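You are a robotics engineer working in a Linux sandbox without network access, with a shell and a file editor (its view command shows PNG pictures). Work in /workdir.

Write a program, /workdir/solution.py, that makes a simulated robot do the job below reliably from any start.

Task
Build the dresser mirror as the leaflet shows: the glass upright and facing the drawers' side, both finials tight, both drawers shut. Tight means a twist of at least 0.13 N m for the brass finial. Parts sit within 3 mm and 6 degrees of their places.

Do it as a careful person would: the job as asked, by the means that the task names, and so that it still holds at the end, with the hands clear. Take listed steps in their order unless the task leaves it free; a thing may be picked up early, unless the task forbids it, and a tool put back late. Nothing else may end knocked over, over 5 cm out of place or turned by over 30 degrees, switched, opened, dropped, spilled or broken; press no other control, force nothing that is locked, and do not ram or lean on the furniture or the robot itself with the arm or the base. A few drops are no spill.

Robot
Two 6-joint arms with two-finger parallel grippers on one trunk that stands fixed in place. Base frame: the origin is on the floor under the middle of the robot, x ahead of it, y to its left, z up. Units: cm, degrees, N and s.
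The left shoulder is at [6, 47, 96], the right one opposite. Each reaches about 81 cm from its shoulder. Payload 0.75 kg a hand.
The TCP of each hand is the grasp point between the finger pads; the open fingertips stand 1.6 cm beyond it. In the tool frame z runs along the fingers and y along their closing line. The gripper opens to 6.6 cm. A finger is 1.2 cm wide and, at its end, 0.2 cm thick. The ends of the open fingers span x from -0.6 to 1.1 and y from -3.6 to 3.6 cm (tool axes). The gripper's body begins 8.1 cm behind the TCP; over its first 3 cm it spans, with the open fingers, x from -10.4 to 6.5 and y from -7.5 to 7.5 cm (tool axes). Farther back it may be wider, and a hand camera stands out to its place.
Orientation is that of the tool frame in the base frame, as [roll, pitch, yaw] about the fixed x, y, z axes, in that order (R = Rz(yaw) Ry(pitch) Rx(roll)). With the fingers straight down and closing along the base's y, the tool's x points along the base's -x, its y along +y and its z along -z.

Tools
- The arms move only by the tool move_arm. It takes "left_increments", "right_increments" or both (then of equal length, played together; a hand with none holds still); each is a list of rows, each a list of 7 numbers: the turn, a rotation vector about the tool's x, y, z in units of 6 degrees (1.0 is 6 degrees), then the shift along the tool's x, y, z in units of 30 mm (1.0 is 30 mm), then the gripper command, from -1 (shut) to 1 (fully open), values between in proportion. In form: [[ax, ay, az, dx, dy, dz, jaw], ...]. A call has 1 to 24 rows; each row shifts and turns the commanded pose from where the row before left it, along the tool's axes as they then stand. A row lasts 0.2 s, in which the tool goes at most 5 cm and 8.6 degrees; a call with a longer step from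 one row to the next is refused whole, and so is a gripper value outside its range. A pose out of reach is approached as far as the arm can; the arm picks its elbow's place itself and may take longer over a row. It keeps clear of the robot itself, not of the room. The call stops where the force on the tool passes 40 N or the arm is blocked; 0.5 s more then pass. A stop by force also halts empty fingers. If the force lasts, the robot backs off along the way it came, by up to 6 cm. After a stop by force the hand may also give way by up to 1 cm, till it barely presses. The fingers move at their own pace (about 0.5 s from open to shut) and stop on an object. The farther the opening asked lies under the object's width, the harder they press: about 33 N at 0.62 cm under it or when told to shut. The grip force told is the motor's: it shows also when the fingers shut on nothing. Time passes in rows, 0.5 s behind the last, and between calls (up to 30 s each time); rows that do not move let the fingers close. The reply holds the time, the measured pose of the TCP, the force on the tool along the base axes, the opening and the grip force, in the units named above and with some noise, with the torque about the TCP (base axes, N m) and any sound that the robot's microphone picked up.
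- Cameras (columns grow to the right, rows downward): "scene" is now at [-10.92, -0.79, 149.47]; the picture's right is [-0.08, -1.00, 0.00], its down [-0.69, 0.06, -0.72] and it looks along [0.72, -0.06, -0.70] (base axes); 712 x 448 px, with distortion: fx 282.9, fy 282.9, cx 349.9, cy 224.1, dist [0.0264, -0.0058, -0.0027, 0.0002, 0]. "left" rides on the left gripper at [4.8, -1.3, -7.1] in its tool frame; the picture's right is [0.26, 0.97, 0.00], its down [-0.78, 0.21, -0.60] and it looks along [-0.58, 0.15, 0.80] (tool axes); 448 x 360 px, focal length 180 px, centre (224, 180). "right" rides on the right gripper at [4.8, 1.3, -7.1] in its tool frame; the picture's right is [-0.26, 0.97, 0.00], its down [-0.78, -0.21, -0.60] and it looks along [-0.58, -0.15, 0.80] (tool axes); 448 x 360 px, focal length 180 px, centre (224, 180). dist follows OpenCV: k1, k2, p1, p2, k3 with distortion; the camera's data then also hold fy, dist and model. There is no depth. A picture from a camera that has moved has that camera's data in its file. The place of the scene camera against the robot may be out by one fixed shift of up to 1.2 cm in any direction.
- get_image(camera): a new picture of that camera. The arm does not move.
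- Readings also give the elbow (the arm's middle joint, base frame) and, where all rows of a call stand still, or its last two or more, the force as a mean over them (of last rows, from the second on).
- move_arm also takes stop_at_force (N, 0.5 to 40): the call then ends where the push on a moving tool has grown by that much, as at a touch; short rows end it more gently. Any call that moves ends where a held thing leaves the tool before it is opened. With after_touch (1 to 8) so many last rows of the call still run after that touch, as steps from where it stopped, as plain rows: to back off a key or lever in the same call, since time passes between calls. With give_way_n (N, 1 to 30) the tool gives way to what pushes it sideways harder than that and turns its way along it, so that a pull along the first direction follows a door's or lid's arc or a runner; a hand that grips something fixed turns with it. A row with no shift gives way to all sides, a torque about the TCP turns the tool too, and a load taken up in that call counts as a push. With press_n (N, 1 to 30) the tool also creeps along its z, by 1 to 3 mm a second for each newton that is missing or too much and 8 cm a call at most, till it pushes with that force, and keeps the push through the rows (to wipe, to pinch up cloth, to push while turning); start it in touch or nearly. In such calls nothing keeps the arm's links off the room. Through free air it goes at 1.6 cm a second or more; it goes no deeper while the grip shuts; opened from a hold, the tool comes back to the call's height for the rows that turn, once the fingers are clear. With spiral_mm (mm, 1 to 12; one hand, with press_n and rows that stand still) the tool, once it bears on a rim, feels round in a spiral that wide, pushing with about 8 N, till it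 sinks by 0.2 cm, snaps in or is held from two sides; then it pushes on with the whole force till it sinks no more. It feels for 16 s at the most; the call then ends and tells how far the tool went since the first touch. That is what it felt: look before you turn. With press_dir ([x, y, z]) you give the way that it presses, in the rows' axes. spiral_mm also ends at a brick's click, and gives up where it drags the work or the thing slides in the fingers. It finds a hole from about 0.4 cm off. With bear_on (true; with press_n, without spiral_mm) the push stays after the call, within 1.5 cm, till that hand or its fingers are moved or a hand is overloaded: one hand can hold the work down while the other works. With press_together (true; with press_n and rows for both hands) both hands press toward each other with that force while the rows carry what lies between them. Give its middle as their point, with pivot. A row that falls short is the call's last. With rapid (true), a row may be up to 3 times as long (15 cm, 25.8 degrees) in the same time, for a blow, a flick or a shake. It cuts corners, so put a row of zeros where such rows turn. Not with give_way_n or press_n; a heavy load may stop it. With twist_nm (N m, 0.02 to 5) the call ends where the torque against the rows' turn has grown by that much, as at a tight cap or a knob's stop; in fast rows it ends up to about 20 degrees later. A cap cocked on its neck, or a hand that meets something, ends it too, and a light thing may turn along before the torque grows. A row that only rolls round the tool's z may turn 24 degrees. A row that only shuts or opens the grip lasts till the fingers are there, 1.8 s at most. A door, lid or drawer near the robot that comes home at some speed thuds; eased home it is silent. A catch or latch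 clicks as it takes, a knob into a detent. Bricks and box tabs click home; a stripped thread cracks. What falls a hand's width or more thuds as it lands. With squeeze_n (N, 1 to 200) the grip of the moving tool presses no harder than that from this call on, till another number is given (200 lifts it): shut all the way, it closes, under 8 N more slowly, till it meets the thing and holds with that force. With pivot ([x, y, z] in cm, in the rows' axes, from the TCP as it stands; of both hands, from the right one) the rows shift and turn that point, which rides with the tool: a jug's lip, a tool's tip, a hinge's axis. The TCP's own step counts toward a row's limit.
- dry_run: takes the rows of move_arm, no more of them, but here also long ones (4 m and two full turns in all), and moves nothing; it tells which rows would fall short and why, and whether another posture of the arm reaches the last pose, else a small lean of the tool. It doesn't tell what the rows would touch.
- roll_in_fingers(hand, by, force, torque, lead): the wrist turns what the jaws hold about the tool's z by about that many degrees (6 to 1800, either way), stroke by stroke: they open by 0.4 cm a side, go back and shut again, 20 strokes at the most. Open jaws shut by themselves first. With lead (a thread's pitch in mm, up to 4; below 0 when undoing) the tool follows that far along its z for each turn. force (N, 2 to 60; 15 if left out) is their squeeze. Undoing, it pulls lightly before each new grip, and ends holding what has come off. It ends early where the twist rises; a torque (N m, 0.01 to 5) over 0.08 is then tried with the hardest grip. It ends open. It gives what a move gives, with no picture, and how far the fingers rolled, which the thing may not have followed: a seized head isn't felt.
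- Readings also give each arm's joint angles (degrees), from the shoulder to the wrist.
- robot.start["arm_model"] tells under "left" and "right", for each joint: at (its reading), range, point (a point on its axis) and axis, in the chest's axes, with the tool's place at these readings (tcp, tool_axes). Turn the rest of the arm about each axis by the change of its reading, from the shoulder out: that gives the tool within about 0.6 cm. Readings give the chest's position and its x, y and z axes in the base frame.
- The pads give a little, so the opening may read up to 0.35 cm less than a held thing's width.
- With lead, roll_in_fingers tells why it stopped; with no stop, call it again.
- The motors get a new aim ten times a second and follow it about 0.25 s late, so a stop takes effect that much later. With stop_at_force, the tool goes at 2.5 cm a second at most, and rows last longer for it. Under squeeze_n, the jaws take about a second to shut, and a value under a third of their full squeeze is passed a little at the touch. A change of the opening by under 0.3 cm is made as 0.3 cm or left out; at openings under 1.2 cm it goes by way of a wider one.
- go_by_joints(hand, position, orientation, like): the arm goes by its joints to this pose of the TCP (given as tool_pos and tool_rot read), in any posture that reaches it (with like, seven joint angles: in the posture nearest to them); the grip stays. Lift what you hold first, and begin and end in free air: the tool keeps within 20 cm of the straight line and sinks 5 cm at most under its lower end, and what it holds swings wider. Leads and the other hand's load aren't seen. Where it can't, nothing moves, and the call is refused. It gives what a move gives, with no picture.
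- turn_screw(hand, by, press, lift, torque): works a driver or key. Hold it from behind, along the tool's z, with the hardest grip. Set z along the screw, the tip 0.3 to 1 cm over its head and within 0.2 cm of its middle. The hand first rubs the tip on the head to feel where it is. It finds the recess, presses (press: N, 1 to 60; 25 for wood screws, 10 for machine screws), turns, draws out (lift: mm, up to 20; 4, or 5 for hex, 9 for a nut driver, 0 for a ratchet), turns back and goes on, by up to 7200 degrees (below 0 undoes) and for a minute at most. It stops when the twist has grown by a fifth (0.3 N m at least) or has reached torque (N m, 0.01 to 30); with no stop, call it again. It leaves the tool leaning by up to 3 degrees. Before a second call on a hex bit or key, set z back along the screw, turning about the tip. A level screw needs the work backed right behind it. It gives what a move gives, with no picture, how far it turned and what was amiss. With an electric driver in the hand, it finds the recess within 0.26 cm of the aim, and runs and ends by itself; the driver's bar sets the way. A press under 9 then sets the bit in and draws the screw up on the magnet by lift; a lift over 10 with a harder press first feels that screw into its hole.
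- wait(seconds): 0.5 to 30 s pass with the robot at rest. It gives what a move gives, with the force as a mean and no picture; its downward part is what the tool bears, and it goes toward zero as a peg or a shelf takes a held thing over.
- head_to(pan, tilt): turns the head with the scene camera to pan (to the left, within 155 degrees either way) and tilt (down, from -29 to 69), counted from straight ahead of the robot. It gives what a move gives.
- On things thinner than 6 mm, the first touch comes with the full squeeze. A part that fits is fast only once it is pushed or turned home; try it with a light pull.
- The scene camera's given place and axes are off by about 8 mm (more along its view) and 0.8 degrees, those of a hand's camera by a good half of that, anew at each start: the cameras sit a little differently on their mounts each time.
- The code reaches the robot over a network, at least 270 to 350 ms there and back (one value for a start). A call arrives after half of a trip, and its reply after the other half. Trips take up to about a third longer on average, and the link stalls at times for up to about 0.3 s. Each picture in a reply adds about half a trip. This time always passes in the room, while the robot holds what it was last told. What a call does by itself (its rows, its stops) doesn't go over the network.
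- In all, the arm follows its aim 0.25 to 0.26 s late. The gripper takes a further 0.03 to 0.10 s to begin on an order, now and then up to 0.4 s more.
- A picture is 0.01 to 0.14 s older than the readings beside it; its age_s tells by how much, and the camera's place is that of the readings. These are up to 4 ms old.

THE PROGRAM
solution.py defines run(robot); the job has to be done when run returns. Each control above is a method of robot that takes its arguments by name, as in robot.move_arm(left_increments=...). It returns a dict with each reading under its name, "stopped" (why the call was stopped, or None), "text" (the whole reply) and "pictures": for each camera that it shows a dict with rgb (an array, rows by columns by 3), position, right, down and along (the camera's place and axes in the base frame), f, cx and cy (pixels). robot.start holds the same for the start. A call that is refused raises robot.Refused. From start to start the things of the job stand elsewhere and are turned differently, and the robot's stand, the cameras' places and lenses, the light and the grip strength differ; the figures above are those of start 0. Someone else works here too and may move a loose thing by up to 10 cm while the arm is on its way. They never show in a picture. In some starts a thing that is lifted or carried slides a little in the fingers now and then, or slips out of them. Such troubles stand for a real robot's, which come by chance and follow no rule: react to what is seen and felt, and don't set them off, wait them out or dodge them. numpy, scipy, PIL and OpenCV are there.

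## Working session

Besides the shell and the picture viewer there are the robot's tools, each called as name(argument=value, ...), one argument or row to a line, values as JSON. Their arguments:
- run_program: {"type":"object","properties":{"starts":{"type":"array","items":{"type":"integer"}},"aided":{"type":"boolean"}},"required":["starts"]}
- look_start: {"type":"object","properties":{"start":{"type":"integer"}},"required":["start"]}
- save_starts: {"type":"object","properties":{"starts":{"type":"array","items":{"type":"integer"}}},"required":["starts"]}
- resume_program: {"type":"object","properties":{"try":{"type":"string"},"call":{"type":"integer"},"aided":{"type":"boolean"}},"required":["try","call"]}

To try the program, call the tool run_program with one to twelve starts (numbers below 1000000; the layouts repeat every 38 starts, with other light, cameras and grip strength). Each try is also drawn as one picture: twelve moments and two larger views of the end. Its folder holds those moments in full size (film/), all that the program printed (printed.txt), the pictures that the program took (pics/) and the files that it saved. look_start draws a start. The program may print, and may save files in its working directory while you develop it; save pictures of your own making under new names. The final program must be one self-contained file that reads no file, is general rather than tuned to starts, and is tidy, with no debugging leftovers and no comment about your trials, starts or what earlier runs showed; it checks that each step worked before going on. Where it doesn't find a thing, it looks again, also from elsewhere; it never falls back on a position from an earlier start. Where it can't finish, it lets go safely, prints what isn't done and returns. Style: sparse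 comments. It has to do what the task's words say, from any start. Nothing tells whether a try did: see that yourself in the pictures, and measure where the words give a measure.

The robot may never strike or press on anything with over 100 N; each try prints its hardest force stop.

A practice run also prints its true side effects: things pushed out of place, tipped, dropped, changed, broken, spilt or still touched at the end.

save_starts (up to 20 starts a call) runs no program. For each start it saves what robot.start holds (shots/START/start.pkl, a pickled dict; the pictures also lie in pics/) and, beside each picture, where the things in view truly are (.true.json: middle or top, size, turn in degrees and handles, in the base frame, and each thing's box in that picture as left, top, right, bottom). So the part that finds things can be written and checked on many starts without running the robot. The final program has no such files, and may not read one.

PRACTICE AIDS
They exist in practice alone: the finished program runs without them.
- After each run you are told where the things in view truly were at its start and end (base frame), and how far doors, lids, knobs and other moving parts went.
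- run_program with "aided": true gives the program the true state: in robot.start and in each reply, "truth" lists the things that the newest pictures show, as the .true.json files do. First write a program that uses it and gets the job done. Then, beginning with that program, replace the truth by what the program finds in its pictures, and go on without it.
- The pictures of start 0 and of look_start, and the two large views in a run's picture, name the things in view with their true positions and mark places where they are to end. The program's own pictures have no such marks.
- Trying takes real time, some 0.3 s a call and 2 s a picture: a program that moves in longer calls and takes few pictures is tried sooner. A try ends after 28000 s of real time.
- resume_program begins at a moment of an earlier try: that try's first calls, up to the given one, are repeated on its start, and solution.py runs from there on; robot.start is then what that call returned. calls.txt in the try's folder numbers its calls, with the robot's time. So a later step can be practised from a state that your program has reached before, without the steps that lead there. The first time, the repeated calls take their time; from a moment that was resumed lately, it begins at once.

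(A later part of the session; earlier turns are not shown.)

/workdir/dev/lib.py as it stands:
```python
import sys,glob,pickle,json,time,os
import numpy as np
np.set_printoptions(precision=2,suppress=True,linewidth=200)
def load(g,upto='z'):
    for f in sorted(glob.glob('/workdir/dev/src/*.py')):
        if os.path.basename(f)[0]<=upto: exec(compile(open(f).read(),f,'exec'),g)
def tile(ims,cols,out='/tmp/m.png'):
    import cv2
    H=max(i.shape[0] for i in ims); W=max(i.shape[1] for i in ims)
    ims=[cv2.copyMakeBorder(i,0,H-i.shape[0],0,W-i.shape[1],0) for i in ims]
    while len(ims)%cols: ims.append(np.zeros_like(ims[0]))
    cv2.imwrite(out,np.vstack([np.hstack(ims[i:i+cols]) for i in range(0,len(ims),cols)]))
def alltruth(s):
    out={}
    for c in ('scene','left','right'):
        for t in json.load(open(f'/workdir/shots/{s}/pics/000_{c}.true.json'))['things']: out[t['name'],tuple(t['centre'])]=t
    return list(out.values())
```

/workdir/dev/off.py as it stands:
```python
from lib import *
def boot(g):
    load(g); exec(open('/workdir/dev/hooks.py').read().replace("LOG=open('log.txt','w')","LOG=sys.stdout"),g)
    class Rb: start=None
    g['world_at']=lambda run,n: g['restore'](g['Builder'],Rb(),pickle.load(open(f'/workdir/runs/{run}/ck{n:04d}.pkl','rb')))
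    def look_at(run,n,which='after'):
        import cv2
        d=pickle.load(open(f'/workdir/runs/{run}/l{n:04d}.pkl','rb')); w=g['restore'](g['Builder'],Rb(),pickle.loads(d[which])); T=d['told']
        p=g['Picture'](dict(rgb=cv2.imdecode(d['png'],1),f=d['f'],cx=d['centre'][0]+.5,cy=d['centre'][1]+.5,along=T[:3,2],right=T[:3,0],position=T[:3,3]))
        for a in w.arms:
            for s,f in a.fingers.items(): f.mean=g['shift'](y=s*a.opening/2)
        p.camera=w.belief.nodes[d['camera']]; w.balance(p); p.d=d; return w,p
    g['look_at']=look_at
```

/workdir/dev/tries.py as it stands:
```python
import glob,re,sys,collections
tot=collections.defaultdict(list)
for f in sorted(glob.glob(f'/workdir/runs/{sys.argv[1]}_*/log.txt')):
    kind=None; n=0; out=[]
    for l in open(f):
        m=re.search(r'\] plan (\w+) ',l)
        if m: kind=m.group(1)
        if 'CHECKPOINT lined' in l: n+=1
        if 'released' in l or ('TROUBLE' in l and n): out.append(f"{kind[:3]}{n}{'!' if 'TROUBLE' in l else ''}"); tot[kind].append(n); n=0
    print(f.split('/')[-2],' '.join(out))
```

```bash
cd /workdir/dev/src; cat n_plinth.py; cat ../hooks.py
```

```text
# ---------------------------------------------------------------- sliding the plinth within reach of both arms

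SMALL = ("rail", "drawer", "finial")


def plinth_state(world):
    T = inv(world.board.pose()) @ world.plinth.pose()
    return np.array([T[0, 3], T[1, 3], 0, heading(T[:3, 0])])


def plinth_hull(world, states):
    """The plinth's box at these states, raised so that the board does not count as in its way."""
    return moved(world.board.pose() @ ground_poses(states), boxes([-11.2, 11.2, -5.2, 5.2, 0.4, PLINTH_TOP]))


def fixtures_and_their_parts(world):
    """Boxes that the plinth has to go round."""
    stay = [p for p in world.known() if p.kind in ("mirror", "upright") and not p.fitted]
    poses, halves = world.board.hull()
    return joined([(poses[1:], halves[1:])] + [p.hull() for p in stay])


def awkwardness(world, states):
    """Grows with the reach to the uprights, and as the drawers' side turns away, leaves the board or is too near."""
    poses = ground_poses(states)
    tops = apply(world.board.pose() @ poses, [(-MORTISE_X, MORTISE_Y, 0), (MORTISE_X, MORTISE_Y, 0)])
    reach = np.linalg.norm(tops[..., :2] - SHOULDER[:2] * [(1, 1), (1, -1)], axis=-1).max(-1)
    overhang = -16 - apply(poses, [(-11.2, -5.2, 0), (11.2, -5.2, 0)])[..., 1].min(-1)
    return (np.maximum(reach, 51.5) + (wrap(states[..., 3]) / (12 * DEG)) ** 2 + 0.3 * np.maximum(overhang + 0.5, 0) ** 2
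            + 0.8 * np.maximum(39.5 - tops[..., 0].min(-1), 0))


def work_spot(world):
    states = np.array([(x, y, 0, a * DEG) for x in np.arange(-15, 25, 0.5) for y in np.arange(-13, 2, 0.5)
                       for a in range(-12, 13, 4)])
    room = clearance(plinth_hull(world, states), fixtures_and_their_parts(world))
    states = states[room > 1.3]
    return states[(awkwardness(world, states) + 0.01 * states[:, 1] - 0.1 * room[room > 1.3]).argmin()]


def plan_slide(world, goal):
    """A way of the plinth's states to goal, the loose parts that lie in it, and an arm and grasp for its first stretch."""
    start, hard, rng = plinth_state(world), fixtures_and_their_parts(world), world.rng
    loose = [p for p in world.parts if p.known and p.kind in SMALL]
    tight, options = clearance(plinth_hull(world, start), hard), []
    turning = wrap(goal[3] - start[3])
    for n in range(300):
        end = np.array([*goal[:3], start[3] + turning - 2 * math.pi * np.sign(turning) * (n % 2) * (abs(turning) > 2)])
        vias = start + np.sort(rng.random((2, 4)), axis=0) * (end - start) + rng.normal(0, (2.5, 2.5, 0, 0), (2, 4))
        corners = [start, *vias[:min(n // 2, 1 + (n > 100))], end]
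        steps = [norm((b - a) * (1, 1, 0, 12)) for a, b in zip(corners, corners[1:])]
        way = np.vstack([np.linspace(a, b, math.ceil(d), endpoint=False)
                         for a, b, d in zip(corners, corners[1:], steps)] + [end])
        hull = plinth_hull(world, way)
        if clearance(hull, hard, 1.2).min() >= min(tight - 0.1, 1.1) and np.abs(way[:, 1]).max() < 13.5:
            hit = [p for p in loose if clearance(hull, p.hull(), 1.5).min() < 1.3]
            options.append((sum(steps) + 2 * len(steps) + 25 * len(hit), way, hit))
    grasps, fixed, plans = GRASPS["plinth"], world.obstacles(but=[world.plinth] + loose), []
    for cost, way, hit in sorted(options, key=lambda o: o[0])[:12]:
        poses = world.board.pose() @ ground_poses(way)
        tools = poses[:, None] @ grasps.tool
        q = np.array([inverse(arm.side, tools) for arm in world.arms])
        costs = strain(q) + np.array([strain(inverse(arm.side, tools @ shift(z=-3))) for arm in world.arms])
        costs[:, 1:][np.abs(np.diff(q, axis=1)).max(-1) > 1] = np.inf
        for a, arm in enumerate(world.arms):
            ok = np.isfinite(costs[a])
            if ok.any():
                room = clearance(arm_boxes(arm.side, q[a][ok], np.broadcast_to(grasps.opening, ok.shape)[ok]), fixed, 1)
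                costs[a][ok] += np.where(room > 0.7, 0, np.inf)
        stretches, first = [], 0
        while first < len(way) - 1:
            worst = np.maximum.accumulate(costs[:, first:], axis=1)
            count = np.isfinite(worst).sum(1)
            if count.max() < 2:
                break
            merit = count - 3 * np.where(np.isfinite(worst), worst, 0).max(1) - 3 * (grasps.cost + world.plinth.failures)
            a, g = np.unravel_index(np.where(count >= count.max() - 3 * (first + count.max() < len(way)), merit, -1e9).argmax(), merit.shape)
            stretches.append((world.arms[a], g, poses[first:first + max(count[a, g], 2)]))
            first += len(stretches[-1][2]) - 1
        else:
            plans.append((cost + 15 * len(stretches), way, hit, stretches))
    if not plans:
        raise Trouble("the plinth cannot be slid within reach")
    return min(plans, key=lambda p: p[0])[1:]


# ---- dev only
import pickle, time, traceback, os
np.set_printoptions(precision=2,suppress=True,linewidth=200)
LOG=open('log.txt','w'); DEV=dict(calls=0,pics=0,truth=None,t0=time.process_time())
def say(*a): print(f"[{DEV['calls']}]",*a,file=LOG,flush=True)
def deg6(d): return np.round(d/[1,1,1,DEG,DEG,DEG],2)
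def truth_items(tr):
    out=[]; by=[t for t in tr if 'board' in t['name']]; byaw=by[0]['yaw']*DEG
    for t in tr:
        n=t['name'].split()[-1]; c=np.array(t['centre'],float); B=pose(rot(Z*t['yaw']*DEG),[c[0],c[1],74.9])
        if n in('plinth','rail','mirror','board'): out.append((n,B))
        if n=='drawer' and t['tilt']==0: out.append((n,B@shift(0,-3.25,0)))
        if n=='upright': out.append((n,pose(frame(rot(Z*byaw)@-X,Z),c)@shift(z=-8.45)))
    return out
_call=World.call
def call(self,name,**a):
    r=_call(self,name,**a); DEV['calls']+=1; DEV['reply']=r
    if 'truth' in r and name=='get_image': DEV['truth']=r['truth']
    opts={k:v for k,v in a.items() if 'increments' not in k}
    if name!='get_image':
        t=' '.join(l for l in r['text'].split('\n') if not l.startswith(('left_','right_','chest','head pan','clock','hardest','stops so')) and 'joints allow' not in l)
        if t.strip() or name=='roll_in_fingers': say(name,opts if name=='roll_in_fingers' else '','|',t[:600],[k for k in r if not k.startswith(('left','right','chest'))] if name=='roll_in_fingers' else '')
    return r
World.call=call
def overlay(w,pic,tag=''):
    im=cv2.resize((255*(pic.rgb[...,::-1]/255.)**.7).astype(np.uint8),None,fx=2,fy=2,interpolation=cv2.INTER_CUBIC)
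    frames,items=w.placed(); C=pic.camera.pose()
    for k,f in enumerate(frames):
        if isinstance(f,Part):
            o=Outline(pic,C,items,k)
            if len(o.points):
                for u,v in pic.project(C,apply(f.pose(),o.points))[::2]: im[max(int(2*v+.5),0):int(2*v+2.5),max(int(2*u+.5),0):int(2*u+2.5)]=(0,255,0)
    cv2.putText(im,f"{DEV['calls']} {tag}",(5,20),0,.7,(0,255,255),2)
    cv2.imwrite(f"o{DEV['calls']:04d}.jpg",im,[1,85])
def versus_truth(w,parts):
    out=''
    if DEV['truth']:
        for p in parts:
            cs=[t for t in DEV['truth'] if t['name'].split()[-1]==p.kind]
            if cs and p.known:
                m=p.middle(); t=min(cs,key=lambda t:norm(m-t['centre'])); out+=f" {p.kind[:3]} err{np.round(m-t['centre'],1)} t{t['tilt']}"
    return out
_absorb=World.absorb
def absorb(self,pic):
    before=pickle.dumps(state_of(self)); r=_absorb(self,pic)
    if self.robot and hasattr(self.robot,'move_arm'):
        pickle.dump(dict(before=before,after=pickle.dumps(state_of(self)),png=cv2.imencode('.png',pic.rgb)[1],f=pic.f,centre=pic.centre,told=pic.told,camera=self.belief.nodes.index(pic.camera),truth=DEV['truth'],
            support={self.belief.nodes.index(k):tuple(v) for k,v in r.items()}),open(f"l{DEV['calls']:04d}.pkl",'wb'))
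    else: return r
    who=[a.name for a in self.arms if a.camera is pic.camera] or ['head']
    say('look',who[0],' '.join(f"{p.kind[:3]}:{s.share:.2f}/{s.amount:.0f}" for p,s in r.items() if s.amount),versus_truth(self,[a.held for a in self.arms if a.held]+[self.plinth]))
    overlay(self,pic,who[0]); return r
World.absorb=absorb
_find=find
def find(w,part,pictures,near=None,share=0.68):
    t=time.process_time(); r=_find(w,part,pictures,near,share)
    say('find',part.kind,r,[(round(t[0]),round(float(t[1]),2)) for t in w.trials[:3]],part.middle(),versus_truth(w,[part]),'%.1fs'%(time.process_time()-t)); return r
def checkpoint(w,name):
    pickle.dump(state_of(w),open(f"ck{DEV['calls']:04d}.pkl",'wb')); say('CHECKPOINT',name,DEV.get('reply',{}).get('clock'))
def state_of(w):
    return dict(P=w.belief.P,means=[n.mean for n in w.belief.nodes],parents=[w.belief.nodes.index(n.parent) if getattr(n,'parent',None) else None for n in w.belief.nodes],
      parts=[{k:v for k,v in vars(p).items() if k not in('belief','parent','mean','slot','shape','boxes')} for p in [w.board]+w.parts],
      arms=[dict(aim=a.aim,lead=a.lead,trim=a.trim,jaw=a.jaw,adrift=a.adrift,opening=a.opening,read=a.joints.read,held=w.parts.index(a.held) if a.held else None,grasp=tuple(a.grasp) if a.grasp else None) for a in w.arms],
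      head_told=w.head_told,white={w.belief.nodes.index(k):v for k,v in w.white.items()},calls=DEV['calls'])
def restore(cls,robot,state):
    class Dummy: start=None
    keep=Arm.take_reading; Arm.take_reading=lambda s,r:None; w=cls(robot); Arm.take_reading=keep
    w.belief.P=state['P']
    for n,m,p in zip(w.belief.nodes,state['means'],state['parents']):
        n.mean=m
        if isinstance(n,Frame): n.parent=None if p is None else w.belief.nodes[p]
    for p,d in zip([w.board]+w.parts,state['parts']): vars(p).update({k:v for k,v in d.items() if k!='failures' or v.shape==p.failures.shape})
    for a,d in zip(w.arms,state['arms']):
        a.aim,a.lead,a.trim,a.jaw,a.opening,a.joints.read=d['aim'],d['lead'],d['trim'],d['jaw'],d['opening'],d['read']
        a.adrift=True; a.held=None if d['held'] is None else w.parts[d['held']]; a.grasp=Grasp(*d['grasp']) if d['grasp'] else None
    w.head_told=state['head_told']; w.white={w.belief.nodes[k]:v for k,v in state['white'].items()}; DEV['calls']=state['calls']
    return w
_follow=Arm.follow
def follow(self,path,keep_lead=False):
    r=_follow(self,path,keep_lead); G=forward(self.side,np.asarray(path)[-1])
    say('  mv',self.name[0],len(path),'at',np.round(self.pose()[:3,3],1),'miss',deg6(gap(G,self.pose())),'F',DEV['reply'][self.name+'_contact_force'],'w',self.opening); return r
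Arm.follow=follow
_set_jaw=Arm.set_jaw
def set_jaw(self,o,**k):
    r=_set_jaw(self,o,**k); say('  jaw',self.name[0],round(float(o),2),'->',self.opening,DEV['reply'][self.name+'_finger_force'],self.pose()[:3,3]); return r
Arm.set_jaw=set_jaw
_anchor=Arm.anchor
def anchor(self):
    T=self.pose(); n=DEV['calls']; _anchor(self); d=deg6(gap(T,self.pose()))
    if n==DEV['calls']: say('  ANCHOR REFUSED')
    elif np.abs(d[:3]).max()>.15 or np.abs(d[3:]).max()>.5: say('  anchor moved',d)
Arm.anchor=anchor
def guarded(robot,job):
    w=restore(Builder,robot,STATE) if 'STATE' in globals() else Builder(robot)
    if 'STATE' in globals():
        for a in w.arms:
            for s,f in a.fingers.items(): f.mean=shift(y=s*a.opening/2)
    try: job(w)
    except Exception:
        say(traceback.format_exc()); print(traceback.format_exc()[-200:])
    checkpoint(w,'end'); say('cpu',time.process_time()-DEV['t0'])
```

```bash
cd /workdir/dev; ./lg 030_start15 0 140 ' look \|  mv \|CHECKPOINT\|  jaw' 190 | head -90; python3 tries.py 030
```

```text
[2]   anchor moved [-0.04  0.03  0.25 -0.1   0.    0.  ]
[8] find plinth True [(68, 1.0), (62, 0.82), (40, 0.6)] [60.53  2.6  78.28]  pli err[ 1.  -0.6  0.5] t0 0.6s
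[8] find mirror True [(95, 0.93)] [ 69.72 -25.33  82.06]  mir err[ 0.9 -0.7  0.1] t0 0.2s
[8] find upright True [(64, 0.91), (56, 0.92)] [47.39 24.06 76.87]  upr err[ 1.  -0.6  0.1] t90 0.2s
[8] find upright True [(59, 0.92), (0, 1.0)] [53.33 24.11 76.87]  upr err[ 0.9 -0.6  0.1] t90 0.2s
[8] find rail True [(89, 0.96)] [ 56.68 -20.81  76.77]  rai err[ 1.  -0.6  0.1] t0 0.3s
[17] find plinth True [(151, 1.0), (112, 0.51), (51, 0.53)] [59.14  3.24 78.24]  pli err[-0.4  0.   0.4] t0 1.4s
[17] find mirror True [(279, 0.97)] [ 68.22 -24.66  82.03]  mir err[-0.6 -0.1  0. ] t0 0.4s
[17] find upright True [(222, 0.98), (146, 0.96)] [52.11 24.78 76.81]  upr err[-0.3  0.1  0. ] t90 0.4s
[17] find upright True [(146, 0.96), (0, 0.98)] [46.05 24.77 76.82]  upr err[-0.3  0.1  0. ] t90 0.3s
[17] find rail True [(345, 0.98), (198, 0.6), (174, 0.59)] [ 55.25 -20.17  76.73]  rai err[-0.4  0.   0. ] t0 1.0s
[17] find drawer True [(142, 0.96), (135, 0.94), (75, 0.71)] [ 41.9  -22.98  76.69]  dra err[-0.5  0.2 -0. ] t0 1.3s
[17] find drawer True [(137, 0.93), (18, 0.49), (0, 0.53)] [64.05 22.81 76.67]  dra err[-0.4  0.  -0. ] t0 1.0s
[17] find finial True [(31, 0.91), (2, 0.59), (0, 0.61)] [42.21  4.6  76.13]  fin err[-0.4  0.2  0. ] t90 1.2s
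[17] find finial True [(11, 0.88), (-3, 0.63), (-5, 0.76)] [ 41.96 -32.62  76.15]  fin err[-0.6  0.2  0. ] t90 0.9s
[17] slide [-2.87  2.46  0.    1.66] [  0.5 -11.5   0.    0. ] ['rail', 'finial'] [('left', np.int64(20), 26)]
[17] plan rail right 3 cost 4.0 take 0.0 spot [ 51.25 -54.68  74.06]
[22]   near [-0.03  0.05 -0.05]
[23]   reached [ 0.02  0.07 -0.05]
[27]   sits [-0.   -0.01  0.04] Support(share=np.float64(0.9795396419437341), amount=np.float64(117.3), merit=np.float32(103.38738))
[38] find finial True [(26, 0.93), (25, 0.93), (5, 0.55)] [42.23  4.62 76.04]  fin err[-0.5  0.  -0.1] t90 1.3s
[38] plan finial left 10 cost 5.9 take 0.7 spot [60.44 35.62 76.09]
[43]   near [ 0.04 -0.19  0.21]
[44]   reached [ 0.07 -0.08 -0.02]
[46]   anchor moved [ 0.06 -0.1   0.23 -0.11 -0.09  0.02]
[48]   sits [-0.05  0.02 -0.09] Support(share=np.float64(0.9052841475573281), amount=np.float64(100.3), merit=np.float32(47.03946))
[57] slide [-2.8   2.54  0.    1.66] [  0.5 -11.5   0.    0. ] [] [('left', np.int64(20), 26)]
[61]   near [-0.06  0.02  0.07]
[62]   reached [-0.16 -0.15 -0.35]
[63]   rubbed [-0.28 -0.21 -0.37]
[64]   rubbed [ 0.02 -0.07 -0.28]
[78] plan upright left 93 cost 6.8 take 0.7 spot [43.66 10.88 81.67]
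[82]   near [ 0.02  0.03 -0.05]
[83]   reached [-0.07 -0.03  0.05]
[87]   sits [ 0.18 -0.02 -0.1 ] Support(share=np.float64(0.9772296015180266), amount=np.float64(105.39999999999998), merit=np.float32(88.303154))
[96] plan upright right 90 cost 1.5 take 1.5 direct
[101]   near [-0.01 -0.04 -0.01]
[102]   reached [ 0.04 -0.06  0.07]
[106]   sits [-0.02  0.01 -0.1 ] Support(share=np.float64(0.9375000000000001), amount=np.float64(139.2), merit=np.float32(115.45955))
[109]   sits [-0.05  0.01 -0.06] Support(share=np.float64(1.0), amount=np.float64(187.1), merit=np.float32(173.46423))
[111]   gaze off blind 88
[115]   lined [[0.01, 0.07, -0.04]]
[116]   felt [[0.11, -0.06, 2.02]]
[117]   felt [[-0.38, -0.0, 1.56]]
[118]   felt [[-0.34, 0.01, 0.96]]
[120]   misfit [[-0.03, -0.0, 1.09]]
[121]   felt [[-0.26, 0.08, 0.03]]
[123]   misfit [[-0.04, 0.02, 0.1]]
[128]   released [-0.04  0.01  0.11 -0.08 -0.11 -0.46]
[132] find drawer True [(191, 0.94), (184, 0.94), (145, 0.89)] [59.53 19.04 76.62]  dra err[-0.5  0.  -0.1] t0 5.1s
[132] plan upright left 140 cost 2.0 take 1.1 direct
[137]   near [ 0.    0.03 -0.01]
[138]   reached [-0.04  0.02  0.01]
030_start0 upr1 upr2 mir1 rai1 fin1 fin1 dra1 dra1
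030_start15 upr1 upr6! upr1 mir7! mir7! mir7! mir2 rai7! fin2!
030_start17 upr1 upr2 mir1 rai1 fin2 fin1 dra1 dra1
030_start21 upr1 upr2 mir1 rai1 fin1 fin1 dra1 dra1
030_start25 upr1 upr1 mir1 rai1 fin1
030_start26 upr1 upr1 mir1 rai1 fin1 fin1 dra1 dra1
030_start31 upr1 upr1 mir1 rai2 fin1 fin1 dra1
030_start35 upr1 upr1 mir1 rai1 fin1 fin1 dra1 dra1
030_start4 upr1 upr1 mir1 rai1 fin1 fin1 dra1 dra1
030_start5 upr1 upr1 mir1 rai2 fin1 fin1 dra1 dra1
```

```bash
cd /workdir/dev; ./lg 030_start15 57 80 'CHECKPOINT' 220 | head -60; ls ../runs/030_start15 | head -5; ls ../runs/030_start15/film; cat sheet.py
```

```text
[57] look left boa:1.00/128 upr:1.00/119 upr:0.95/61 fin:0.93/118  pli err[-0.4 -0.   0.4] t0
[57] slide [-2.8   2.54  0.    1.66] [  0.5 -11.5   0.    0. ] [] [('left', np.int64(20), 26)]
[58]   mv l 12 at [49.3  5.6 84.8] miss [ 0.13 -0.21 -0.08 -0.16 -0.29  0.06] F [-10.7, 10.8, 0.6] w 4.55
[59] look left dra:0.18/29 boa:0.98/100 pli:0.96/228 upr:0.96/223 upr:0.90/152  pli err[-0.4  0.   0.3] t0
[60]   mv l 11 at [49.7  5.9 82.9] miss [ 0.07  0.03 -0.05 -0.01  0.35  0.22] F [-10.8, 10.4, 0.4] w 4.55
[61] look left dra:0.35/35 boa:1.00/80 pli:0.96/227 upr:0.93/149 upr:0.95/121  pli err[-0.4  0.   0.3] t0
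[61]   near [-0.06  0.02  0.07]
[62]   mv l 4 at [50.   5.8 82.1] miss [ 0.08 -0.13  0.38 -0.49 -0.41 -0.17] F [-4.1, 3.6, 2.7] w 4.55
[62]   reached [-0.16 -0.15 -0.35]
[63]   mv l 5 at [50.1  5.7 82.2] miss [-0.24 -0.22  0.32 -0.19 -0.38 -0.26] F [-10.2, 10.2, 3.2] w 4.27
[63]   rubbed [-0.28 -0.21 -0.37]
[64]   mv l 8 at [49.8  5.8 82. ] miss [ 0.33 -0.03  0.37 -0.18 -0.8  -0.05] F [13.3, -12.5, -2.3] w 4.27
[64]   rubbed [ 0.02 -0.07 -0.28]
[65]   jaw l 0.0 -> 3.23 33.4 [49.83  5.86 82.02]
[67]   mv l 11 at [48.4  9.3 82.1] miss [ 0.44  0.2   0.14 -0.51 -0.33  2.16] F [11.7, -9.5, -0.5] w 3.26
[68] look left dra:0.31/68 boa:0.96/47 pli:0.98/189 upr:0.93/152 upr:0.89/105  pli err[-0.5 -0.1  0.3] t0 pli err[-0.5 -0.1  0.3] t0
[69]   mv l 12 at [48.4 10.6 82. ] miss [ 0.36  0.19  0.08 -0.59  0.17  2.52] F [-6.5, 5.5, 2.3] w 3.3
[70] look left dra:0.30/80 boa:0.91/68 pli:0.97/192 mir:0.92/191 upr:0.95/97 upr:0.83/29  pli err[-0.5  0.1  0.3] t0 pli err[-0.5  0.1  0.3] t0
[71]   mv l 11 at [49.   9.1 82. ] miss [ 0.45  0.31  0.07 -0.02  0.16  2.56] F [-7.0, 7.0, 1.8] w 3.3
[72] look left boa:0.92/99 pli:0.99/196 mir:0.90/110 upr:0.86/22 rai:0.90/70  pli err[-0.6  0.   0.3] t0 pli err[-0.6  0.   0.3] t0
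[73]   mv l 6 at [48.9  8.7 82. ] miss [ 0.52  0.25  0.05 -0.11 -0.08  2.56] F [-6.0, 6.7, 0.9] w 3.26
[74]   jaw l 4.38 -> 4.36 0.1 [48.41  8.48 81.82]
[76]   mv l 5 at [48.5  9.2 84.6] miss [ 0.02 -0.02 -0.11  0.17  0.07  0.17] F [8.7, -7.1, -3.8] w 4.36
[77] look left boa:0.97/112 pli:0.91/235 mir:0.52/10 upr:0.86/14 rai:0.82/80 dra:0.75/81 fin:0.83/32  pli err[-0.5  0.1  0.3] t0
[78] look head dra:0.24/62 boa:0.97/346 pli:0.91/170 mir:0.94/168 upr:0.98/112 upr:0.90/118 rai:0.94/136 dra:0.94/107 fin:0.91/41 fin:0.89/53  pli err[-0.5  0.1  0.3] t0
[78] plan upright left 93 cost 6.8 take 0.7 spot [43.66 10.88 81.67]
[79]   mv l 9 at [46.  22.9 82.9] miss [ 0.05 -0.16  0.05  0.02 -0.34 -0.08] F [9.6, -5.9, -2.3] w 4.36
[80] look left dra:0.12/139 fin:0.50/16 boa:0.85/207 pli:0.97/167 mir:0.83/117 upr:0.96/183 upr:0.99/152 rai:0.94/76 dra:0.71/59  pli err[-0.5  0.1  0.3] t0
calls.txt
ck0017.pkl
ck0115.pkl
ck0132.pkl
ck0154.pkl
00_0s.png
01_172s.png
02_609s.png
03_932s.png
04_1576s.png
05_2267s.png
06_2488s.png
07_2713s.png
08_2810s.png
09_2849s.png
10_2887s.png
11_2928s.png
import sys,glob,cv2
from lib import *
# sheet.py run_dir cols scale [first [last]] | list
d=sys.argv[1]; cols=int(sys.argv[2]); sc=float(sys.argv[3]); fs=sorted(glob.glob(f'/workdir/runs/{d}/o*.jpg'))
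num=lambda f:int(f[-8:-4])
a=sys.argv[4:]
if len(a)==1 and ',' in a[0]: fs=[f for f in fs if str(num(f)) in a[0].split(',')]
elif a: fs=[f for f in fs if num(f)>=int(a[0]) and (len(a)<2 or num(f)<=int(a[1]))]
ims=[]
for f in fs[:24]:
    im=cv2.imread(f)
    if im.shape[1]>1000:
        lab=im[:28,:200].copy(); im=cv2.resize(im[230:710,380:977],(896,720)); im[:28,:200]=lab
    ims.append(cv2.resize(im,None,fx=sc,fy=sc,interpolation=cv2.INTER_AREA))
tile(ims,cols); print([num(f) for f in fs])
```

```bash
cd /workdir/dev; ./lg 030_start15 138 420 ' look \|  mv \|CHECKPOINT\|  jaw\|felt\|  near\|reached\|anchor\|gaze' 170 | head -90; cat trk.py
```

```text
[142]   sits [ 0.09 -0.01 -0.05] Support(share=np.float64(0.9811810512654122), amount=np.float64(154.09999999999997), merit=np.float32(169.90451))
[145]   sits [ 0.09 -0.01 -0.05] Support(share=np.float64(0.1577591757887959), amount=np.float64(155.29999999999998), merit=np.float32(-27.189339))
[145] TROUBLE the upright has shifted in the fingers
[154] plan upright left 140 cost 2.8 take 1.9 direct
[163]   sits [-0.01 -0.01  0.01] Support(share=np.float64(0.9714648065948003), amount=np.float64(157.7), merit=np.float32(135.99858))
[166]   sits [ 0.19 -0.02  0.19] Support(share=np.float64(0.9769736842105263), amount=np.float64(152.0), merit=np.float32(138.62592))
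[172]   lined [[-0.11, -0.06, -0.46]]
[173]   lined [[-0.01, 0.04, -0.19]]
[178]   misfit [[-0.35, 0.08, 2.01]]
[184]   lined [[0.02, -0.0, 0.15]]
[189]   misfit [[-0.29, -0.01, 2.0]]
[195]   lined [[-0.06, -0.04, -0.05]]
[200]   misfit [[-0.13, 0.25, 2.04]]
[204]   lined [[-0.04, 0.06, -0.12]]
[207]   misfit [[0.13, 0.25, 2.03]]
[211]   lined [[0.01, -0.04, -0.08]]
[214]   misfit [[0.1, -0.23, 2.05]]
[220]   lined [[-0.1, -0.01, -0.03]]
[223]   misfit [[0.1, -0.05, 1.94]]
[224] TROUBLE the left arm lacks reach or room
[241] find mirror True [(103, 0.96)] [ 68.18 -24.81  82.  ]  mir err[-0.5 -0.2  0. ] t0 0.2s
[241] find upright True [(72, 0.94), (69, 0.95), (66, 0.84)] [49.59 49.94 74.98]  upr err[ 0.2  0.2 -0.1] t90 2.1s
[241] find rail True [(77, 0.95), (64, 0.69), (58, 0.71)] [ 51.04 -54.93  75.79]  rai err[-0.7 -0.2 -0. ] t0 0.8s
[249] find mirror True [(391, 0.97)] [ 68.27 -24.72  82.  ]  mir err[-0.4 -0.1  0. ] t0 0.3s
[249] find upright False [(103, 0.61), (100, 0.68), (99, 0.63)] [49.43 49.9  74.95]  4.2s
[249] find rail True [(182, 0.95), (172, 0.95), (128, 0.7)] [ 51.1  -54.74  75.83]  rai err[-0.6 -0.   0. ] t0 1.6s
[249] find drawer True [(101, 0.85), (100, 0.87), (94, 0.9)] [ 42.1  -23.2   76.65]  dra err[-0.3  0.  -0.1] t0 4.7s
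[249] find drawer True [(26, 0.92), (23, 0.93), (22, 0.92)] [66.86 19.38 76.92]  dra err[ 0.1 -0.2  0.2] t0 2.4s
[249] find finial False [(3, 0.83), (2, 0.84), (2, 0.83)] [59.89 33.86 76.06]  1.1s
[249] find finial True [(3, 0.84), (2, 0.83), (1, 0.8)] [ 42.03 -32.83  76.11]  fin err[-0.6  0.2  0. ] t90 1.1s
[249] find upright True [(73, 0.93), (70, 0.87), (67, 0.96)] [49.44 50.02 74.95]  upr err[ 0.   0.3 -0.2] t90 2.0s
[249] find finial True [(9, 0.91), (9, 0.89), (7, 0.77)] [59.74 34.43 76.19]  fin err[-0.3  0.5  0.1] t90 1.0s
[249] plan upright left 260 cost 9.9 take 1.6 spot [41.34  6.19 81.68]
[259]   sits [-0.19  0.06  0.26] Support(share=np.float64(0.8187435633367662), amount=np.float64(97.1), merit=np.float32(55.94052))
[268] plan upright right 261 cost 1.6 take 1.6 direct
[278]   sits [-0.32  0.01  0.16] Support(share=np.float64(0.855251544571933), amount=np.float64(113.29999999999998), merit=np.float32(53.782955))
[280]   sits [-0.49 -0.07  0.62] Support(share=np.float64(0.8271604938271605), amount=np.float64(162.0), merit=np.float32(114.73915))
[286]   lined [[-0.13, -0.11, 0.25]]
[287]   lined [[0.09, -0.05, -0.11]]
[292]   misfit [[0.1, 0.63, 1.27]]
[295]   misfit [[0.15, 0.93, 0.08]]
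[300]   released [-0.01  0.   -0.01  0.   -0.02  0.04]
[300] plan mirror right 392 cost 2.9 take 2.9 direct
[310]   lag 2.0 [ 0.47 -0.14  1.71]
[311]   lag 2.0 [-0.17 -0.24  1.02]
[312]   lag 2.0 [ 1.11 -0.33  0.96]
[313]   lag 2.0 [-0.6  -0.26  0.48]
[314]   lag 3.0 [-0.51 -0.27  1.39]
[315]   lag 3.0 [ 1.54 -0.44  1.33]
[316]   lag 3.0 [-0.66 -0.5   0.47]
[317]   lag 4.0 [-1.11  0.38  0.52]
[318]   sits [-0.13 -0.02  0.55] Support(share=np.float64(0.8921694480102695), amount=np.float64(155.8), merit=np.float32(126.26704))
[320]   sits [-0.23 -0.08  0.64] Support(share=np.float64(0.8591459528362011), amount=np.float64(156.9), merit=np.float32(135.42809))
[328]   lined [[0.05, -0.0, -0.08], [0.05, 0.04, -0.06]]
[331]   misfit [[0.1, -0.05, 6.97], [0.07, 0.02, 7.96]]
[337]   lined [[-0.07, -0.03, -0.07], [-0.07, -0.02, -0.05]]
[340]   misfit [[0.22, -0.09, 7.04], [0.2, -0.03, 7.95]]
[346]   lined [[0.0, -0.02, -0.07], [0.0, 0.01, -0.02]]
[349]   misfit [[0.17, -0.02, 7.12], [0.15, 0.0, 7.96]]
[353]   lined [[0.08, 0.01, -0.22], [0.07, 0.02, -0.08]]
[354]   lined [[0.01, 0.02, 0.0], [0.01, -0.03, 0.04]]
[357]   misfit [[0.31, 0.09, 7.13], [0.29, 0.12, 7.93]]
[361]   lined [[0.1, 0.04, -0.25], [0.1, 0.09, -0.06]]
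[362]   lined [[0.01, 0.07, -0.02], [0.01, 0.07, -0.05]]
[365]   misfit [[0.19, -0.07, 7.05], [0.16, -0.07, 7.94]]
[371]   lined [[-0.07, 0.03, -0.17], [-0.07, 0.0, -0.13]]
[372]   lined [[0.01, -0.06, -0.07], [0.01, 0.01, -0.06]]
[375]   misfit [[0.29, 0.05, 7.31], [0.27, 0.05, 7.95]]
[379]   lined [[0.04, 0.01, -0.06], [0.04, -0.05, 0.03]]
[382]   misfit [[0.25, -0.1, 6.8], [0.21, -0.08, 7.95]]
[382] TROUBLE the mirror does not go into its place
[391] plan mirror right 324 cost 0.6 take 0.6 direct
[400]   lag 2.0 [0.15 0.04 0.71]
[401]   lag 2.0 [-0.58  0.16  0.29]
[402]   lag 3.0 [-0.63  0.21  0.72]
[403]   lag 3.0 [ 0.86 -0.14  0.54]
[404]   lag 4.0 [ 0.95 -0.06  0.66]
[405]   sits [0.02 0.01 0.  ] Support(share=np.float64(0.9740708729472775), amount=np.float64(115.69999999999999), merit=np.float32(118.48681))
[407]   sits [ 0.08  0.01 -0.04] Support(share=np.float64(0.9843290891283055), amount=np.float64(102.09999999999998), merit=np.float32(83.94241))
[415]   lined [[0.03, 0.1, -0.42], [0.03, 0.04, -0.33]]
[416]   lined [[-0.05, -0.01, -0.26], [-0.05, -0.02, -0.29]]
[417]   lined [[-0.06, -0.1, 0.07], [-0.06, -0.08, 0.05]]
[418]   lined [[0.07, -0.01, -0.19], [0.07, -0.01, -0.12]]
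import pickle,glob,sys
run,a,b=sys.argv[1],int(sys.argv[2]),int(sys.argv[3]); names=sys.argv[4].split(','); last=None
for f in sorted(glob.glob(f'/workdir/runs/{run}/l0*.pkl')):
    n=int(f[-8:-4])
    if a<=n<=b:
        d=pickle.load(open(f,'rb')); s=' '.join(f"{t['name'].split()[-1][:3]}{t['centre']}y{t['yaw']:.0f}t{t['tilt']}" for t in d['truth'] if t['name'].split()[-1] in names).replace(', ',',')
        if s!=last: print(n,s)
        last=s
```

```bash
cd /workdir/dev; python3 trk.py 030_start15 77 330 plinth | head -40; ./lg 030_start15 142 180 'CHECKPOINT' 200; python3 sheet.py 030_start15 3 0.55 142,145,168,171,176,177
```

```text
77 pli[45.6,-0.2,77.8]y-91t0
291 pli[45.7,-0.1,77.8]y-91t0
[142] look left boa:1.00/142 pli:1.00/21 upr:0.98/154 dra:0.93/246  upr err[-0.4  0.  -0.2] t90 pli err[-0.5  0.1  0.3] t0
[142]   sits [ 0.09 -0.01 -0.05] Support(share=np.float64(0.9811810512654122), amount=np.float64(154.09999999999997), merit=np.float32(169.90451))
[144]   mv l 29 at [46.2 -8.3 96.4] miss [ 0.01  0.1  -0.31  0.06  0.48  0.14] F [-12.6, 11.6, -3.0] w 1.89
[145] look left upr:0.16/155 boa:0.98/121 mir:0.87/363 dra:0.83/179 fin:0.81/70  upr err[-0.6  2.5 -0.3] t27 pli err[-0.5  0.   0.3] t0
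[145]   sits [ 0.09 -0.01 -0.05] Support(share=np.float64(0.1577591757887959), amount=np.float64(155.29999999999998), merit=np.float32(-27.189339))
[145] TROUBLE the upright has shifted in the fingers
[147]   mv l 29 at [47.3 47.4 79.4] miss [ 0.08  0.05  0.01 -0.22 -0.2   0.48] F [5.8, -0.4, -6.9] w 1.89
[148] look left boa:0.92/106 upr:0.63/245 fin:0.86/124  upr err[-0.2  0.1 -0. ] t76 pli err[-0.5  0.   0.3] t0
[149]   mv l 13 at [46.8 47.1 77.2] miss [ 0.03 -0.02 -0.03  0.09  0.16 -0.07] F [-3.5, 0.4, 5.3] w 1.89
[150]   mv l 5 at [46.8 47.1 76.6] miss [ 0.11  0.05  0.15 -0.02 -0.37 -0.03] F [-5.7, 0.7, 8.3] w 1.89
[151]   jaw l 4.4 -> 4.4 0.0 [46.81 47.17 76.49]
[153]   mv l 6 at [43.  45.6 79.3] miss [-0.06 -0.01 -0.07  0.15 -0.11  0.05] F [4.8, -0.1, -7.1] w 4.4
[154] look left boa:0.83/150 upr:0.98/263 fin:0.86/106  pli err[-0.5  0.   0.3] t0
[154] plan upright left 140 cost 2.8 take 1.9 direct
[155]   mv l 5 at [44.1 46.2 79. ] miss [-0.07  0.07  0.01  0.   -0.04 -0.19] F [-5.5, 0.4, 3.4] w 4.4
[156] look left boa:0.90/139 upr:0.97/175 fin:0.86/123  pli err[-0.5  0.   0.3] t0
[157]   mv l 12 at [45.9 46.9 77. ] miss [-0.08  0.01 -0.03  0.06  0.01 -0.09] F [-5.4, -0.3, 4.5] w 4.4
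[158] look left boa:0.88/95 upr:0.94/178 fin:0.94/53  pli err[-0.5  0.   0.3] t0
[158]   near [-0.06 -0.04 -0.02]
[159]   mv l 6 at [47.4 47.5 75.5] miss [-0.01  0.06  0.03  0.03  0.08 -0.07] F [-4.7, -0.7, 4.5] w 4.4
[159]   reached [ 0.03 -0.06 -0.01]
[160]   jaw l 0.0 -> 1.91 32.8 [47.41 47.56 75.44]
[162]   mv l 5 at [47.4 47.7 79.3] miss [-0.    0.12 -0.12  0.3   0.11  0.28] F [4.5, -1.2, -7.7] w 1.91
[163] look left boa:0.90/103 upr:0.97/158 fin:0.86/118  upr err[-0.3  0.  -0.2] t90 pli err[-0.5  0.   0.3] t0
[163]   sits [-0.01 -0.01  0.01] Support(share=np.float64(0.9714648065948003), amount=np.float64(157.7), merit=np.float32(135.99858))
[165]   mv l 29 at [45.9 -8.5 96.5] miss [-0.32 -0.17 -0.19  0.21  0.18 -0.29] F [-12.2, 12.7, -2.4] w 1.91
[166] look left boa:0.97/116 mir:0.87/381 upr:0.98/152 dra:0.81/164 fin:0.84/66  upr err[-0.5  0.1 -0. ] t1 pli err[-0.5  0.   0.3] t0
[166]   sits [ 0.19 -0.02  0.19] Support(share=np.float64(0.9769736842105263), amount=np.float64(152.0), merit=np.float32(138.62592))
[168]   mv r 39 at [ 36.3 -11.4  87.3] miss [ 0.01 -0.04  0.07 -0.2  -0.17 -0.04] F [-3.9, -7.7, 2.0] w 6.6
[168]   gaze off blind 89
[169] look right boa:0.95/274 pli:1.00/200 mir:0.93/138 upr:0.99/136 rai:0.87/152 dra:0.94/216 fin:0.92/80  upr err[-0.5 -0.  -0. ] t1 pli err[-0.5  0.   0.3] t0
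[170]   mv l 12 at [45.3 -9.1 94. ] miss [ 0.04  0.06 -0.42  0.35  0.52 -0.19] F [-11.8, 12.8, -0.5] w 1.91
[171] look left boa:0.96/128 pli:1.00/19 mir:0.89/357 upr:0.95/150 dra:0.86/214 fin:0.87/61  upr err[-0.5  0.  -0.1] t7 pli err[-0.5  0.   0.3] t0
[172] look right boa:0.93/271 pli:1.00/189 mir:0.94/142 upr:1.00/137 rai:0.83/145 dra:0.95/226 fin:0.93/80  upr err[-0.5  0.  -0.1] t7 pli err[-0.5  0.   0.3] t0
[172]   lined [[-0.11, -0.06, -0.46]]
[173]   mv l 13 at [45.3 -9.2 94.2] miss [ 0.04 -0.04 -0.19  0.16 -0.04  0.27] F [4.5, -3.6, 2.7] w 1.91
[173]   lined [[-0.01, 0.04, -0.19]]
[174]   mv l 5 at [45.2 -9.4 93.9] miss [-0.05 -0.26  0.24 -0.57 -0.15  0.29] F [10.9, -10.5, 9.7] w 1.91
[174]   felt [[0.14, 0.24, 1.99]]
[175]   mv l 5 at [44.9 -9.7 93.8] miss [ 0.22 -0.01  0.41 -0.7  -0.64 -0.07] F [8.6, -6.6, 6.6] w 1.91
[175]   felt [[0.47, 0.07, 1.92]]
[176]   mv l 9 at [46.  -8.6 93.9] miss [-0.02 -0.16  0.89 -0.95 -0.59 -0.1 ] F [0.4, -1.2, 4.6] w 1.91
[176]   felt [[0.53, -0.03, 2.0]]
[177] look right boa:0.95/273 pli:1.00/204 mir:0.94/144 upr:1.00/142 rai:0.85/146 dra:0.95/222 fin:0.95/85  upr err[-0.4  0.1 -0.1] t3 pli err[-0.5  0.1  0.3] t0
[178] look left boa:0.96/118 pli:1.00/12 mir:0.88/372 upr:0.96/153 dra:0.84/195 fin:0.88/62  upr err[-0.5  0.1 -0. ] t3 pli err[-0.5  0.1  0.3] t0
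[178]   misfit [[-0.35, 0.08, 2.01]]
[179]   mv l 3 at [46.2 -8.2 95.2] miss [ 0.04 -0.01 -0.13  0.27  0.03  0.13] F [14.6, -13.5, -1.2] w 1.91
[180]   mv r 3 at [ 36.2 -11.1  87.2] miss [-0.01  0.2   0.04 -0.03 -0.18  0.41] F [3.2, 7.4, -5.0] w 6.6
[180]   gaze off blind 90
[142, 145, 171, 177]
```

View /tmp/m.png

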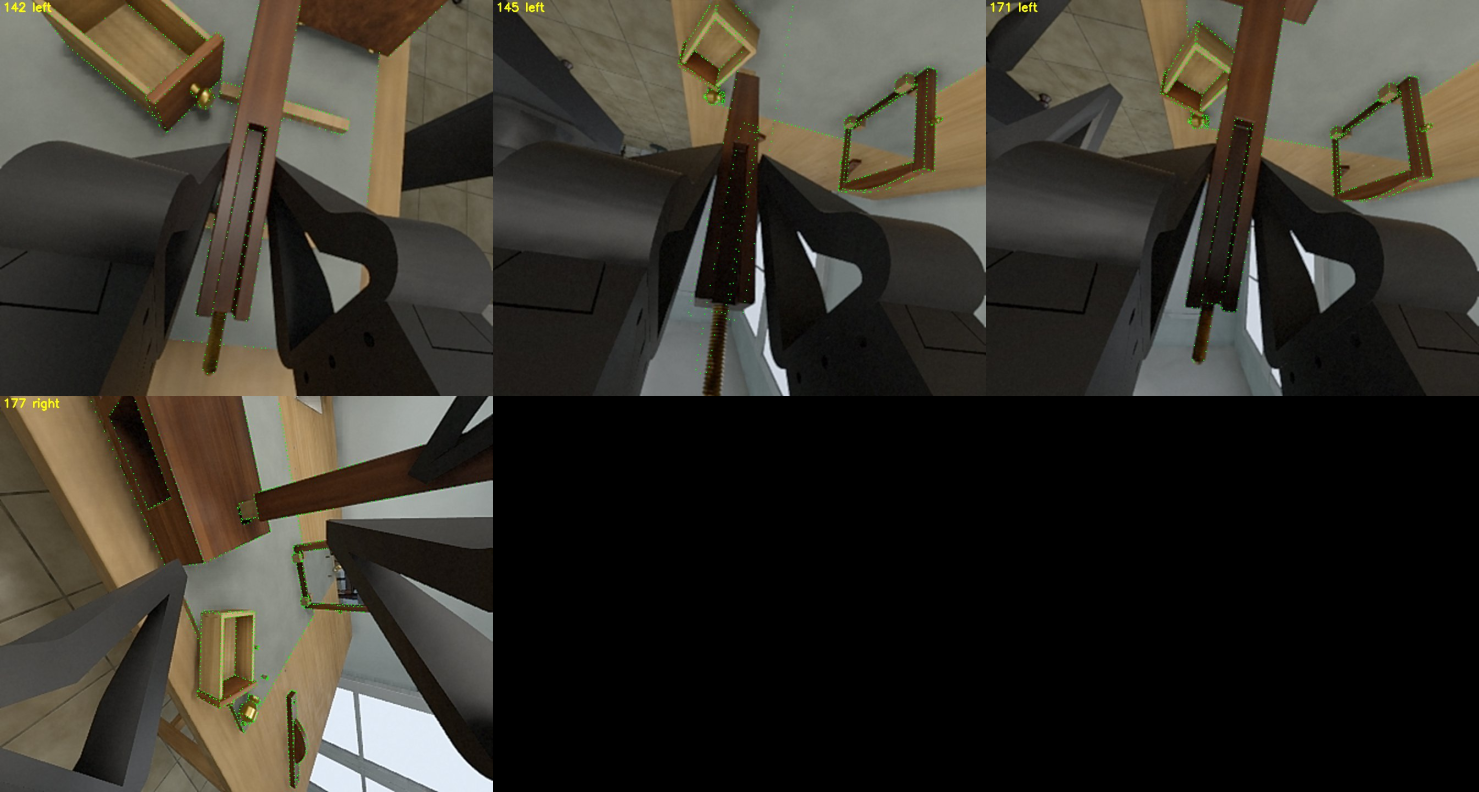

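```bash
cd /workdir/dev; cat zp.py; ./lg 030_start15 180 224 'CHECKPOINT\| look ' 150; ./lg 030_start15 280 300 'CHECKPOINT\| look ' 150
```

```text
import sys; sys.path.insert(0,'/workdir/dev')
from off import *
boot(globals())
# zp.py run cols  n:x,y,z:half ...   point in plinth frame
run=sys.argv[1]; ims=[]; S=460
for a in sys.argv[3:]:
    n,pt,half=a.split(':'); w,p=look_at(run,int(n)); C=p.camera.pose(); pt=apply(w.plinth.pose(),eval(pt)); half=float(half)
    c=p.project(C,pt); r=half*p.f/norm(pt-C[:3,3]); k=S/2/r
    M=np.array([[k,0,S/2-k*c[0]],[0,k,S/2-k*c[1]]]); im=cv2.warpAffine((255*(p.rgb[...,::-1]/255.)**.5).astype('u1'),M,(S,S),flags=cv2.INTER_CUBIC)
    frames,items=w.placed()
    for i,f in enumerate(frames):
        if isinstance(f,Part):
            o=Outline(p,C,items,i)
            if len(o.points):
                for u,v in p.project(C,apply(f.pose(),o.points))@M[:,:2].T+M[:,2]: cv2.circle(im,(int(u),int(v)),1,(0,255,0),-1)
    g=w.plinth.pose()[:3,:3].T@(C[:3,3]-pt); cv2.putText(im,f"{n} eye {np.round(g,1)}",(3,14),0,.45,(0,255,255),1); ims.append(im)
tile(ims,int(sys.argv[2]))
[180]   mv r 3 at [ 36.2 -11.1  87.2] miss [-0.01  0.2   0.04 -0.03 -0.18  0.41] F [3.2, 7.4, -5.0] w 6.6
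[180]   gaze off blind 90
[182]   mv l 12 at [45.3 -9.2 94.6] miss [-0.02 -0.07  0.22  0.04 -0.07 -0.15] F [2.1, -2.2, 2.9] w 1.91
[184]   lined [[0.02, -0.0, 0.15]]
[185]   mv l 4 at [45.3 -9.3 93.8] miss [ 0.05 -0.2   0.23 -0.49  0.07  0.12] F [6.9, -6.8, 7.6] w 1.91
[185]   felt [[0.06, 0.28, 1.97]]
[186]   mv l 5 at [45.1 -9.4 93.8] miss [ 0.39  0.24  0.45 -0.64 -0.41  0.37] F [-2.4, 5.0, 4.8] w 1.91
[186]   felt [[0.19, 0.18, 1.96]]
[187]   mv l 9 at [46.1 -8.6 93.8] miss [ 0.   -0.19  0.86 -0.9  -0.22  0.26] F [-1.2, -0.1, 5.8] w 1.91
[187]   felt [[0.55, -0.09, 1.97]]
[189]   misfit [[-0.29, -0.01, 2.0]]
[190]   mv l 3 at [46.2 -8.2 95. ] miss [ 0.04 -0.04 -0.31  0.18  0.05  0.41] F [13.5, -12.7, -1.8] w 1.91
[191]   mv r 3 at [ 36.2 -11.3  87.1] miss [-0.05 -0.01 -0.01  0.18  0.08 -0.23] F [-2.4, -6.6, 3.4] w 6.6
[191]   gaze off blind 90
[193]   mv l 12 at [45.3 -9.1 94.3] miss [-0.   -0.    0.    0.1   0.26  0.12] F [2.6, -1.7, 3.2] w 1.91
[195]   lined [[-0.06, -0.04, -0.05]]
[196]   mv l 4 at [45.4 -9.2 93.8] miss [ 0.13 -0.11  0.23 -0.55 -0.25  0.3 ] F [6.3, -4.1, 7.0] w 1.91
[196]   felt [[-0.02, 0.44, 1.99]]
[197]   mv l 5 at [45.1 -9.4 93.8] miss [ 0.41  0.18  0.47 -0.48 -0.69  0.13] F [4.0, -1.3, 6.6] w 1.91
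[197]   felt [[0.22, 0.27, 1.99]]
[198]   mv l 9 at [46.1 -8.4 93.8] miss [ 0.09 -0.13  0.87 -1.05 -0.57  0.3 ] F [4.0, -3.9, 7.2] w 1.91
[198]   felt [[0.52, 0.08, 1.99]]
[200]   misfit [[-0.13, 0.25, 2.04]]
[201]   mv l 3 at [46.1 -8.1 94.9] miss [-0.06  0.01 -0.36  0.14  0.03  0.17] F [10.9, -10.5, -2.9] w 1.91
[202]   mv l 12 at [46.4 -8.1 94.2] miss [ 0.06  0.04 -0.05  0.04 -0.13  0.37] F [2.0, -1.3, 2.9] w 1.91
[204]   lined [[-0.04, 0.06, -0.12]]
[205]   mv l 6 at [46.4 -8.2 93.8] miss [ 0.04 -0.08  0.7  -0.53 -0.22  0.07] F [-2.0, 4.2, 4.6] w 1.91
[205]   felt [[0.2, 0.25, 2.0]]
[207]   misfit [[0.13, 0.25, 2.03]]
[208]   mv l 3 at [46.3 -8.2 95. ] miss [ 0.09 -0.05 -0.26 -0.03 -0.05 -0.04] F [0.1, -0.7, -6.0] w 1.91
[209]   mv l 12 at [46.  -8.1 94.2] miss [-0.04 -0.04 -0.04 -0.07 -0.09  0.03] F [1.6, -2.2, 2.8] w 1.91
[211]   lined [[0.01, -0.04, -0.08]]
[212]   mv l 6 at [46.  -8.2 93.8] miss [-0.05 -0.12  0.71 -0.65 -0.15  0.04] F [2.5, -2.1, 7.1] w 1.91
[212]   felt [[0.27, -0.17, 2.02]]
[214]   misfit [[0.1, -0.23, 2.05]]
[215]   mv l 3 at [46.3 -8.2 95.2] miss [ 0.03 -0.07 -0.01  0.01  0.13  0.21] F [-1.2, 0.5, -5.4] w 1.91
[216]   mv r 3 at [ 36.3 -11.2  87.1] miss [ 0.09  0.07 -0.07 -0.01 -0.16 -0.07] F [2.8, 8.5, -5.1] w 6.6
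[216]   gaze off blind 90
[218]   mv l 11 at [46.3 -8.3 94.3] miss [ 0.04 -0.04 -0.    0.32  0.11 -0.1 ] F [1.4, -0.7, 2.0] w 1.91
[220]   lined [[-0.1, -0.01, -0.03]]
[221]   mv l 6 at [46.2 -8.4 93.7] miss [ 0.   -0.15  0.62 -0.88  0.15  0.09] F [3.0, -0.9, 6.2] w 1.91
[221]   felt [[0.51, -0.02, 1.94]]
[223]   misfit [[0.1, -0.05, 1.94]]
[224]   mv l 3 at [46.3 -8.1 95. ] miss [ 0.05 -0.07 -0.26  0.07  0.04  0.16] F [11.8, -10.7, -3.5] w 1.91
[224] TROUBLE the left arm lacks reach or room
[280]   sits [-0.49 -0.07  0.62] Support(share=np.float64(0.8271604938271605), amount=np.float64(162.0), merit=np.float32(114.73915))
[282]   mv l 24 at [ 44.9   5.2 101. ] miss [ 0.02 -0.11  0.02 -0.29 -0.09 -0.11] F [-4.1, 3.5, 0.7] w 6.6
[282]   gaze off blind 89
[284]   mv r 13 at [45.4 -8.2 89.5] miss [-0.08  0.04 -0.04  0.06  0.23 -0.19] F [1.4, 0.7, 2.5] w 1.94
[286]   lined [[-0.13, -0.11, 0.25]]
[287]   mv r 12 at [45.5 -8.3 89.2] miss [-0.03 -0.06 -0.11 -0.2   0.16  0.03] F [0.3, -1.1, 1.5] w 1.94
[287]   lined [[0.09, -0.05, -0.11]]
[288]   mv r 5 at [45.5 -8.2 89. ] miss [ 0.04  0.07  0.5  -0.07 -0.56  0.54] F [0.3, -1.6, 4.9] w 1.94
[288]   felt [[0.18, -0.13, 2.26]]
[289]   mv r 5 at [46.1 -8.  88.3] miss [ 0.   -0.26  0.05 -0.66 -0.07  0.23] F [-7.4, -10.9, 5.2] w 1.94
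[289]   felt [[0.06, 0.32, 1.56]]
[290]   mv r 7 at [45.5 -8.7 88. ] miss [ 0.27 -0.08  0.2  -0.3  -0.17  0.11] F [3.0, 1.2, 2.6] w 1.94
[290]   felt [[-0.04, 0.44, 1.3]]
[292]   misfit [[0.1, 0.63, 1.27]]
[293]   mv r 7 at [45.2 -8.8 87. ] miss [ 0.07  0.02  0.99 -0.27 -1.32  0.26] F [-8.0, -11.3, 12.2] w 1.94
[293]   felt [[0.11, 0.88, 0.23]]
[295]   misfit [[0.15, 0.93, 0.08]]
[296]   jaw r 4.6 -> 4.62 0.0 [45.16 -8.81 86.2 ]
[298]   mv r 6 at [40.3 -8.6 87.2] miss [ 0.01  0.06 -0.18 -0.09 -0.12  0.04] F [4.1, 8.2, -6.0] w 4.62
[300]   released [-0.01  0.   -0.01  0.   -0.02  0.04]
[300] plan mirror right 392 cost 2.9 take 2.9 direct
```

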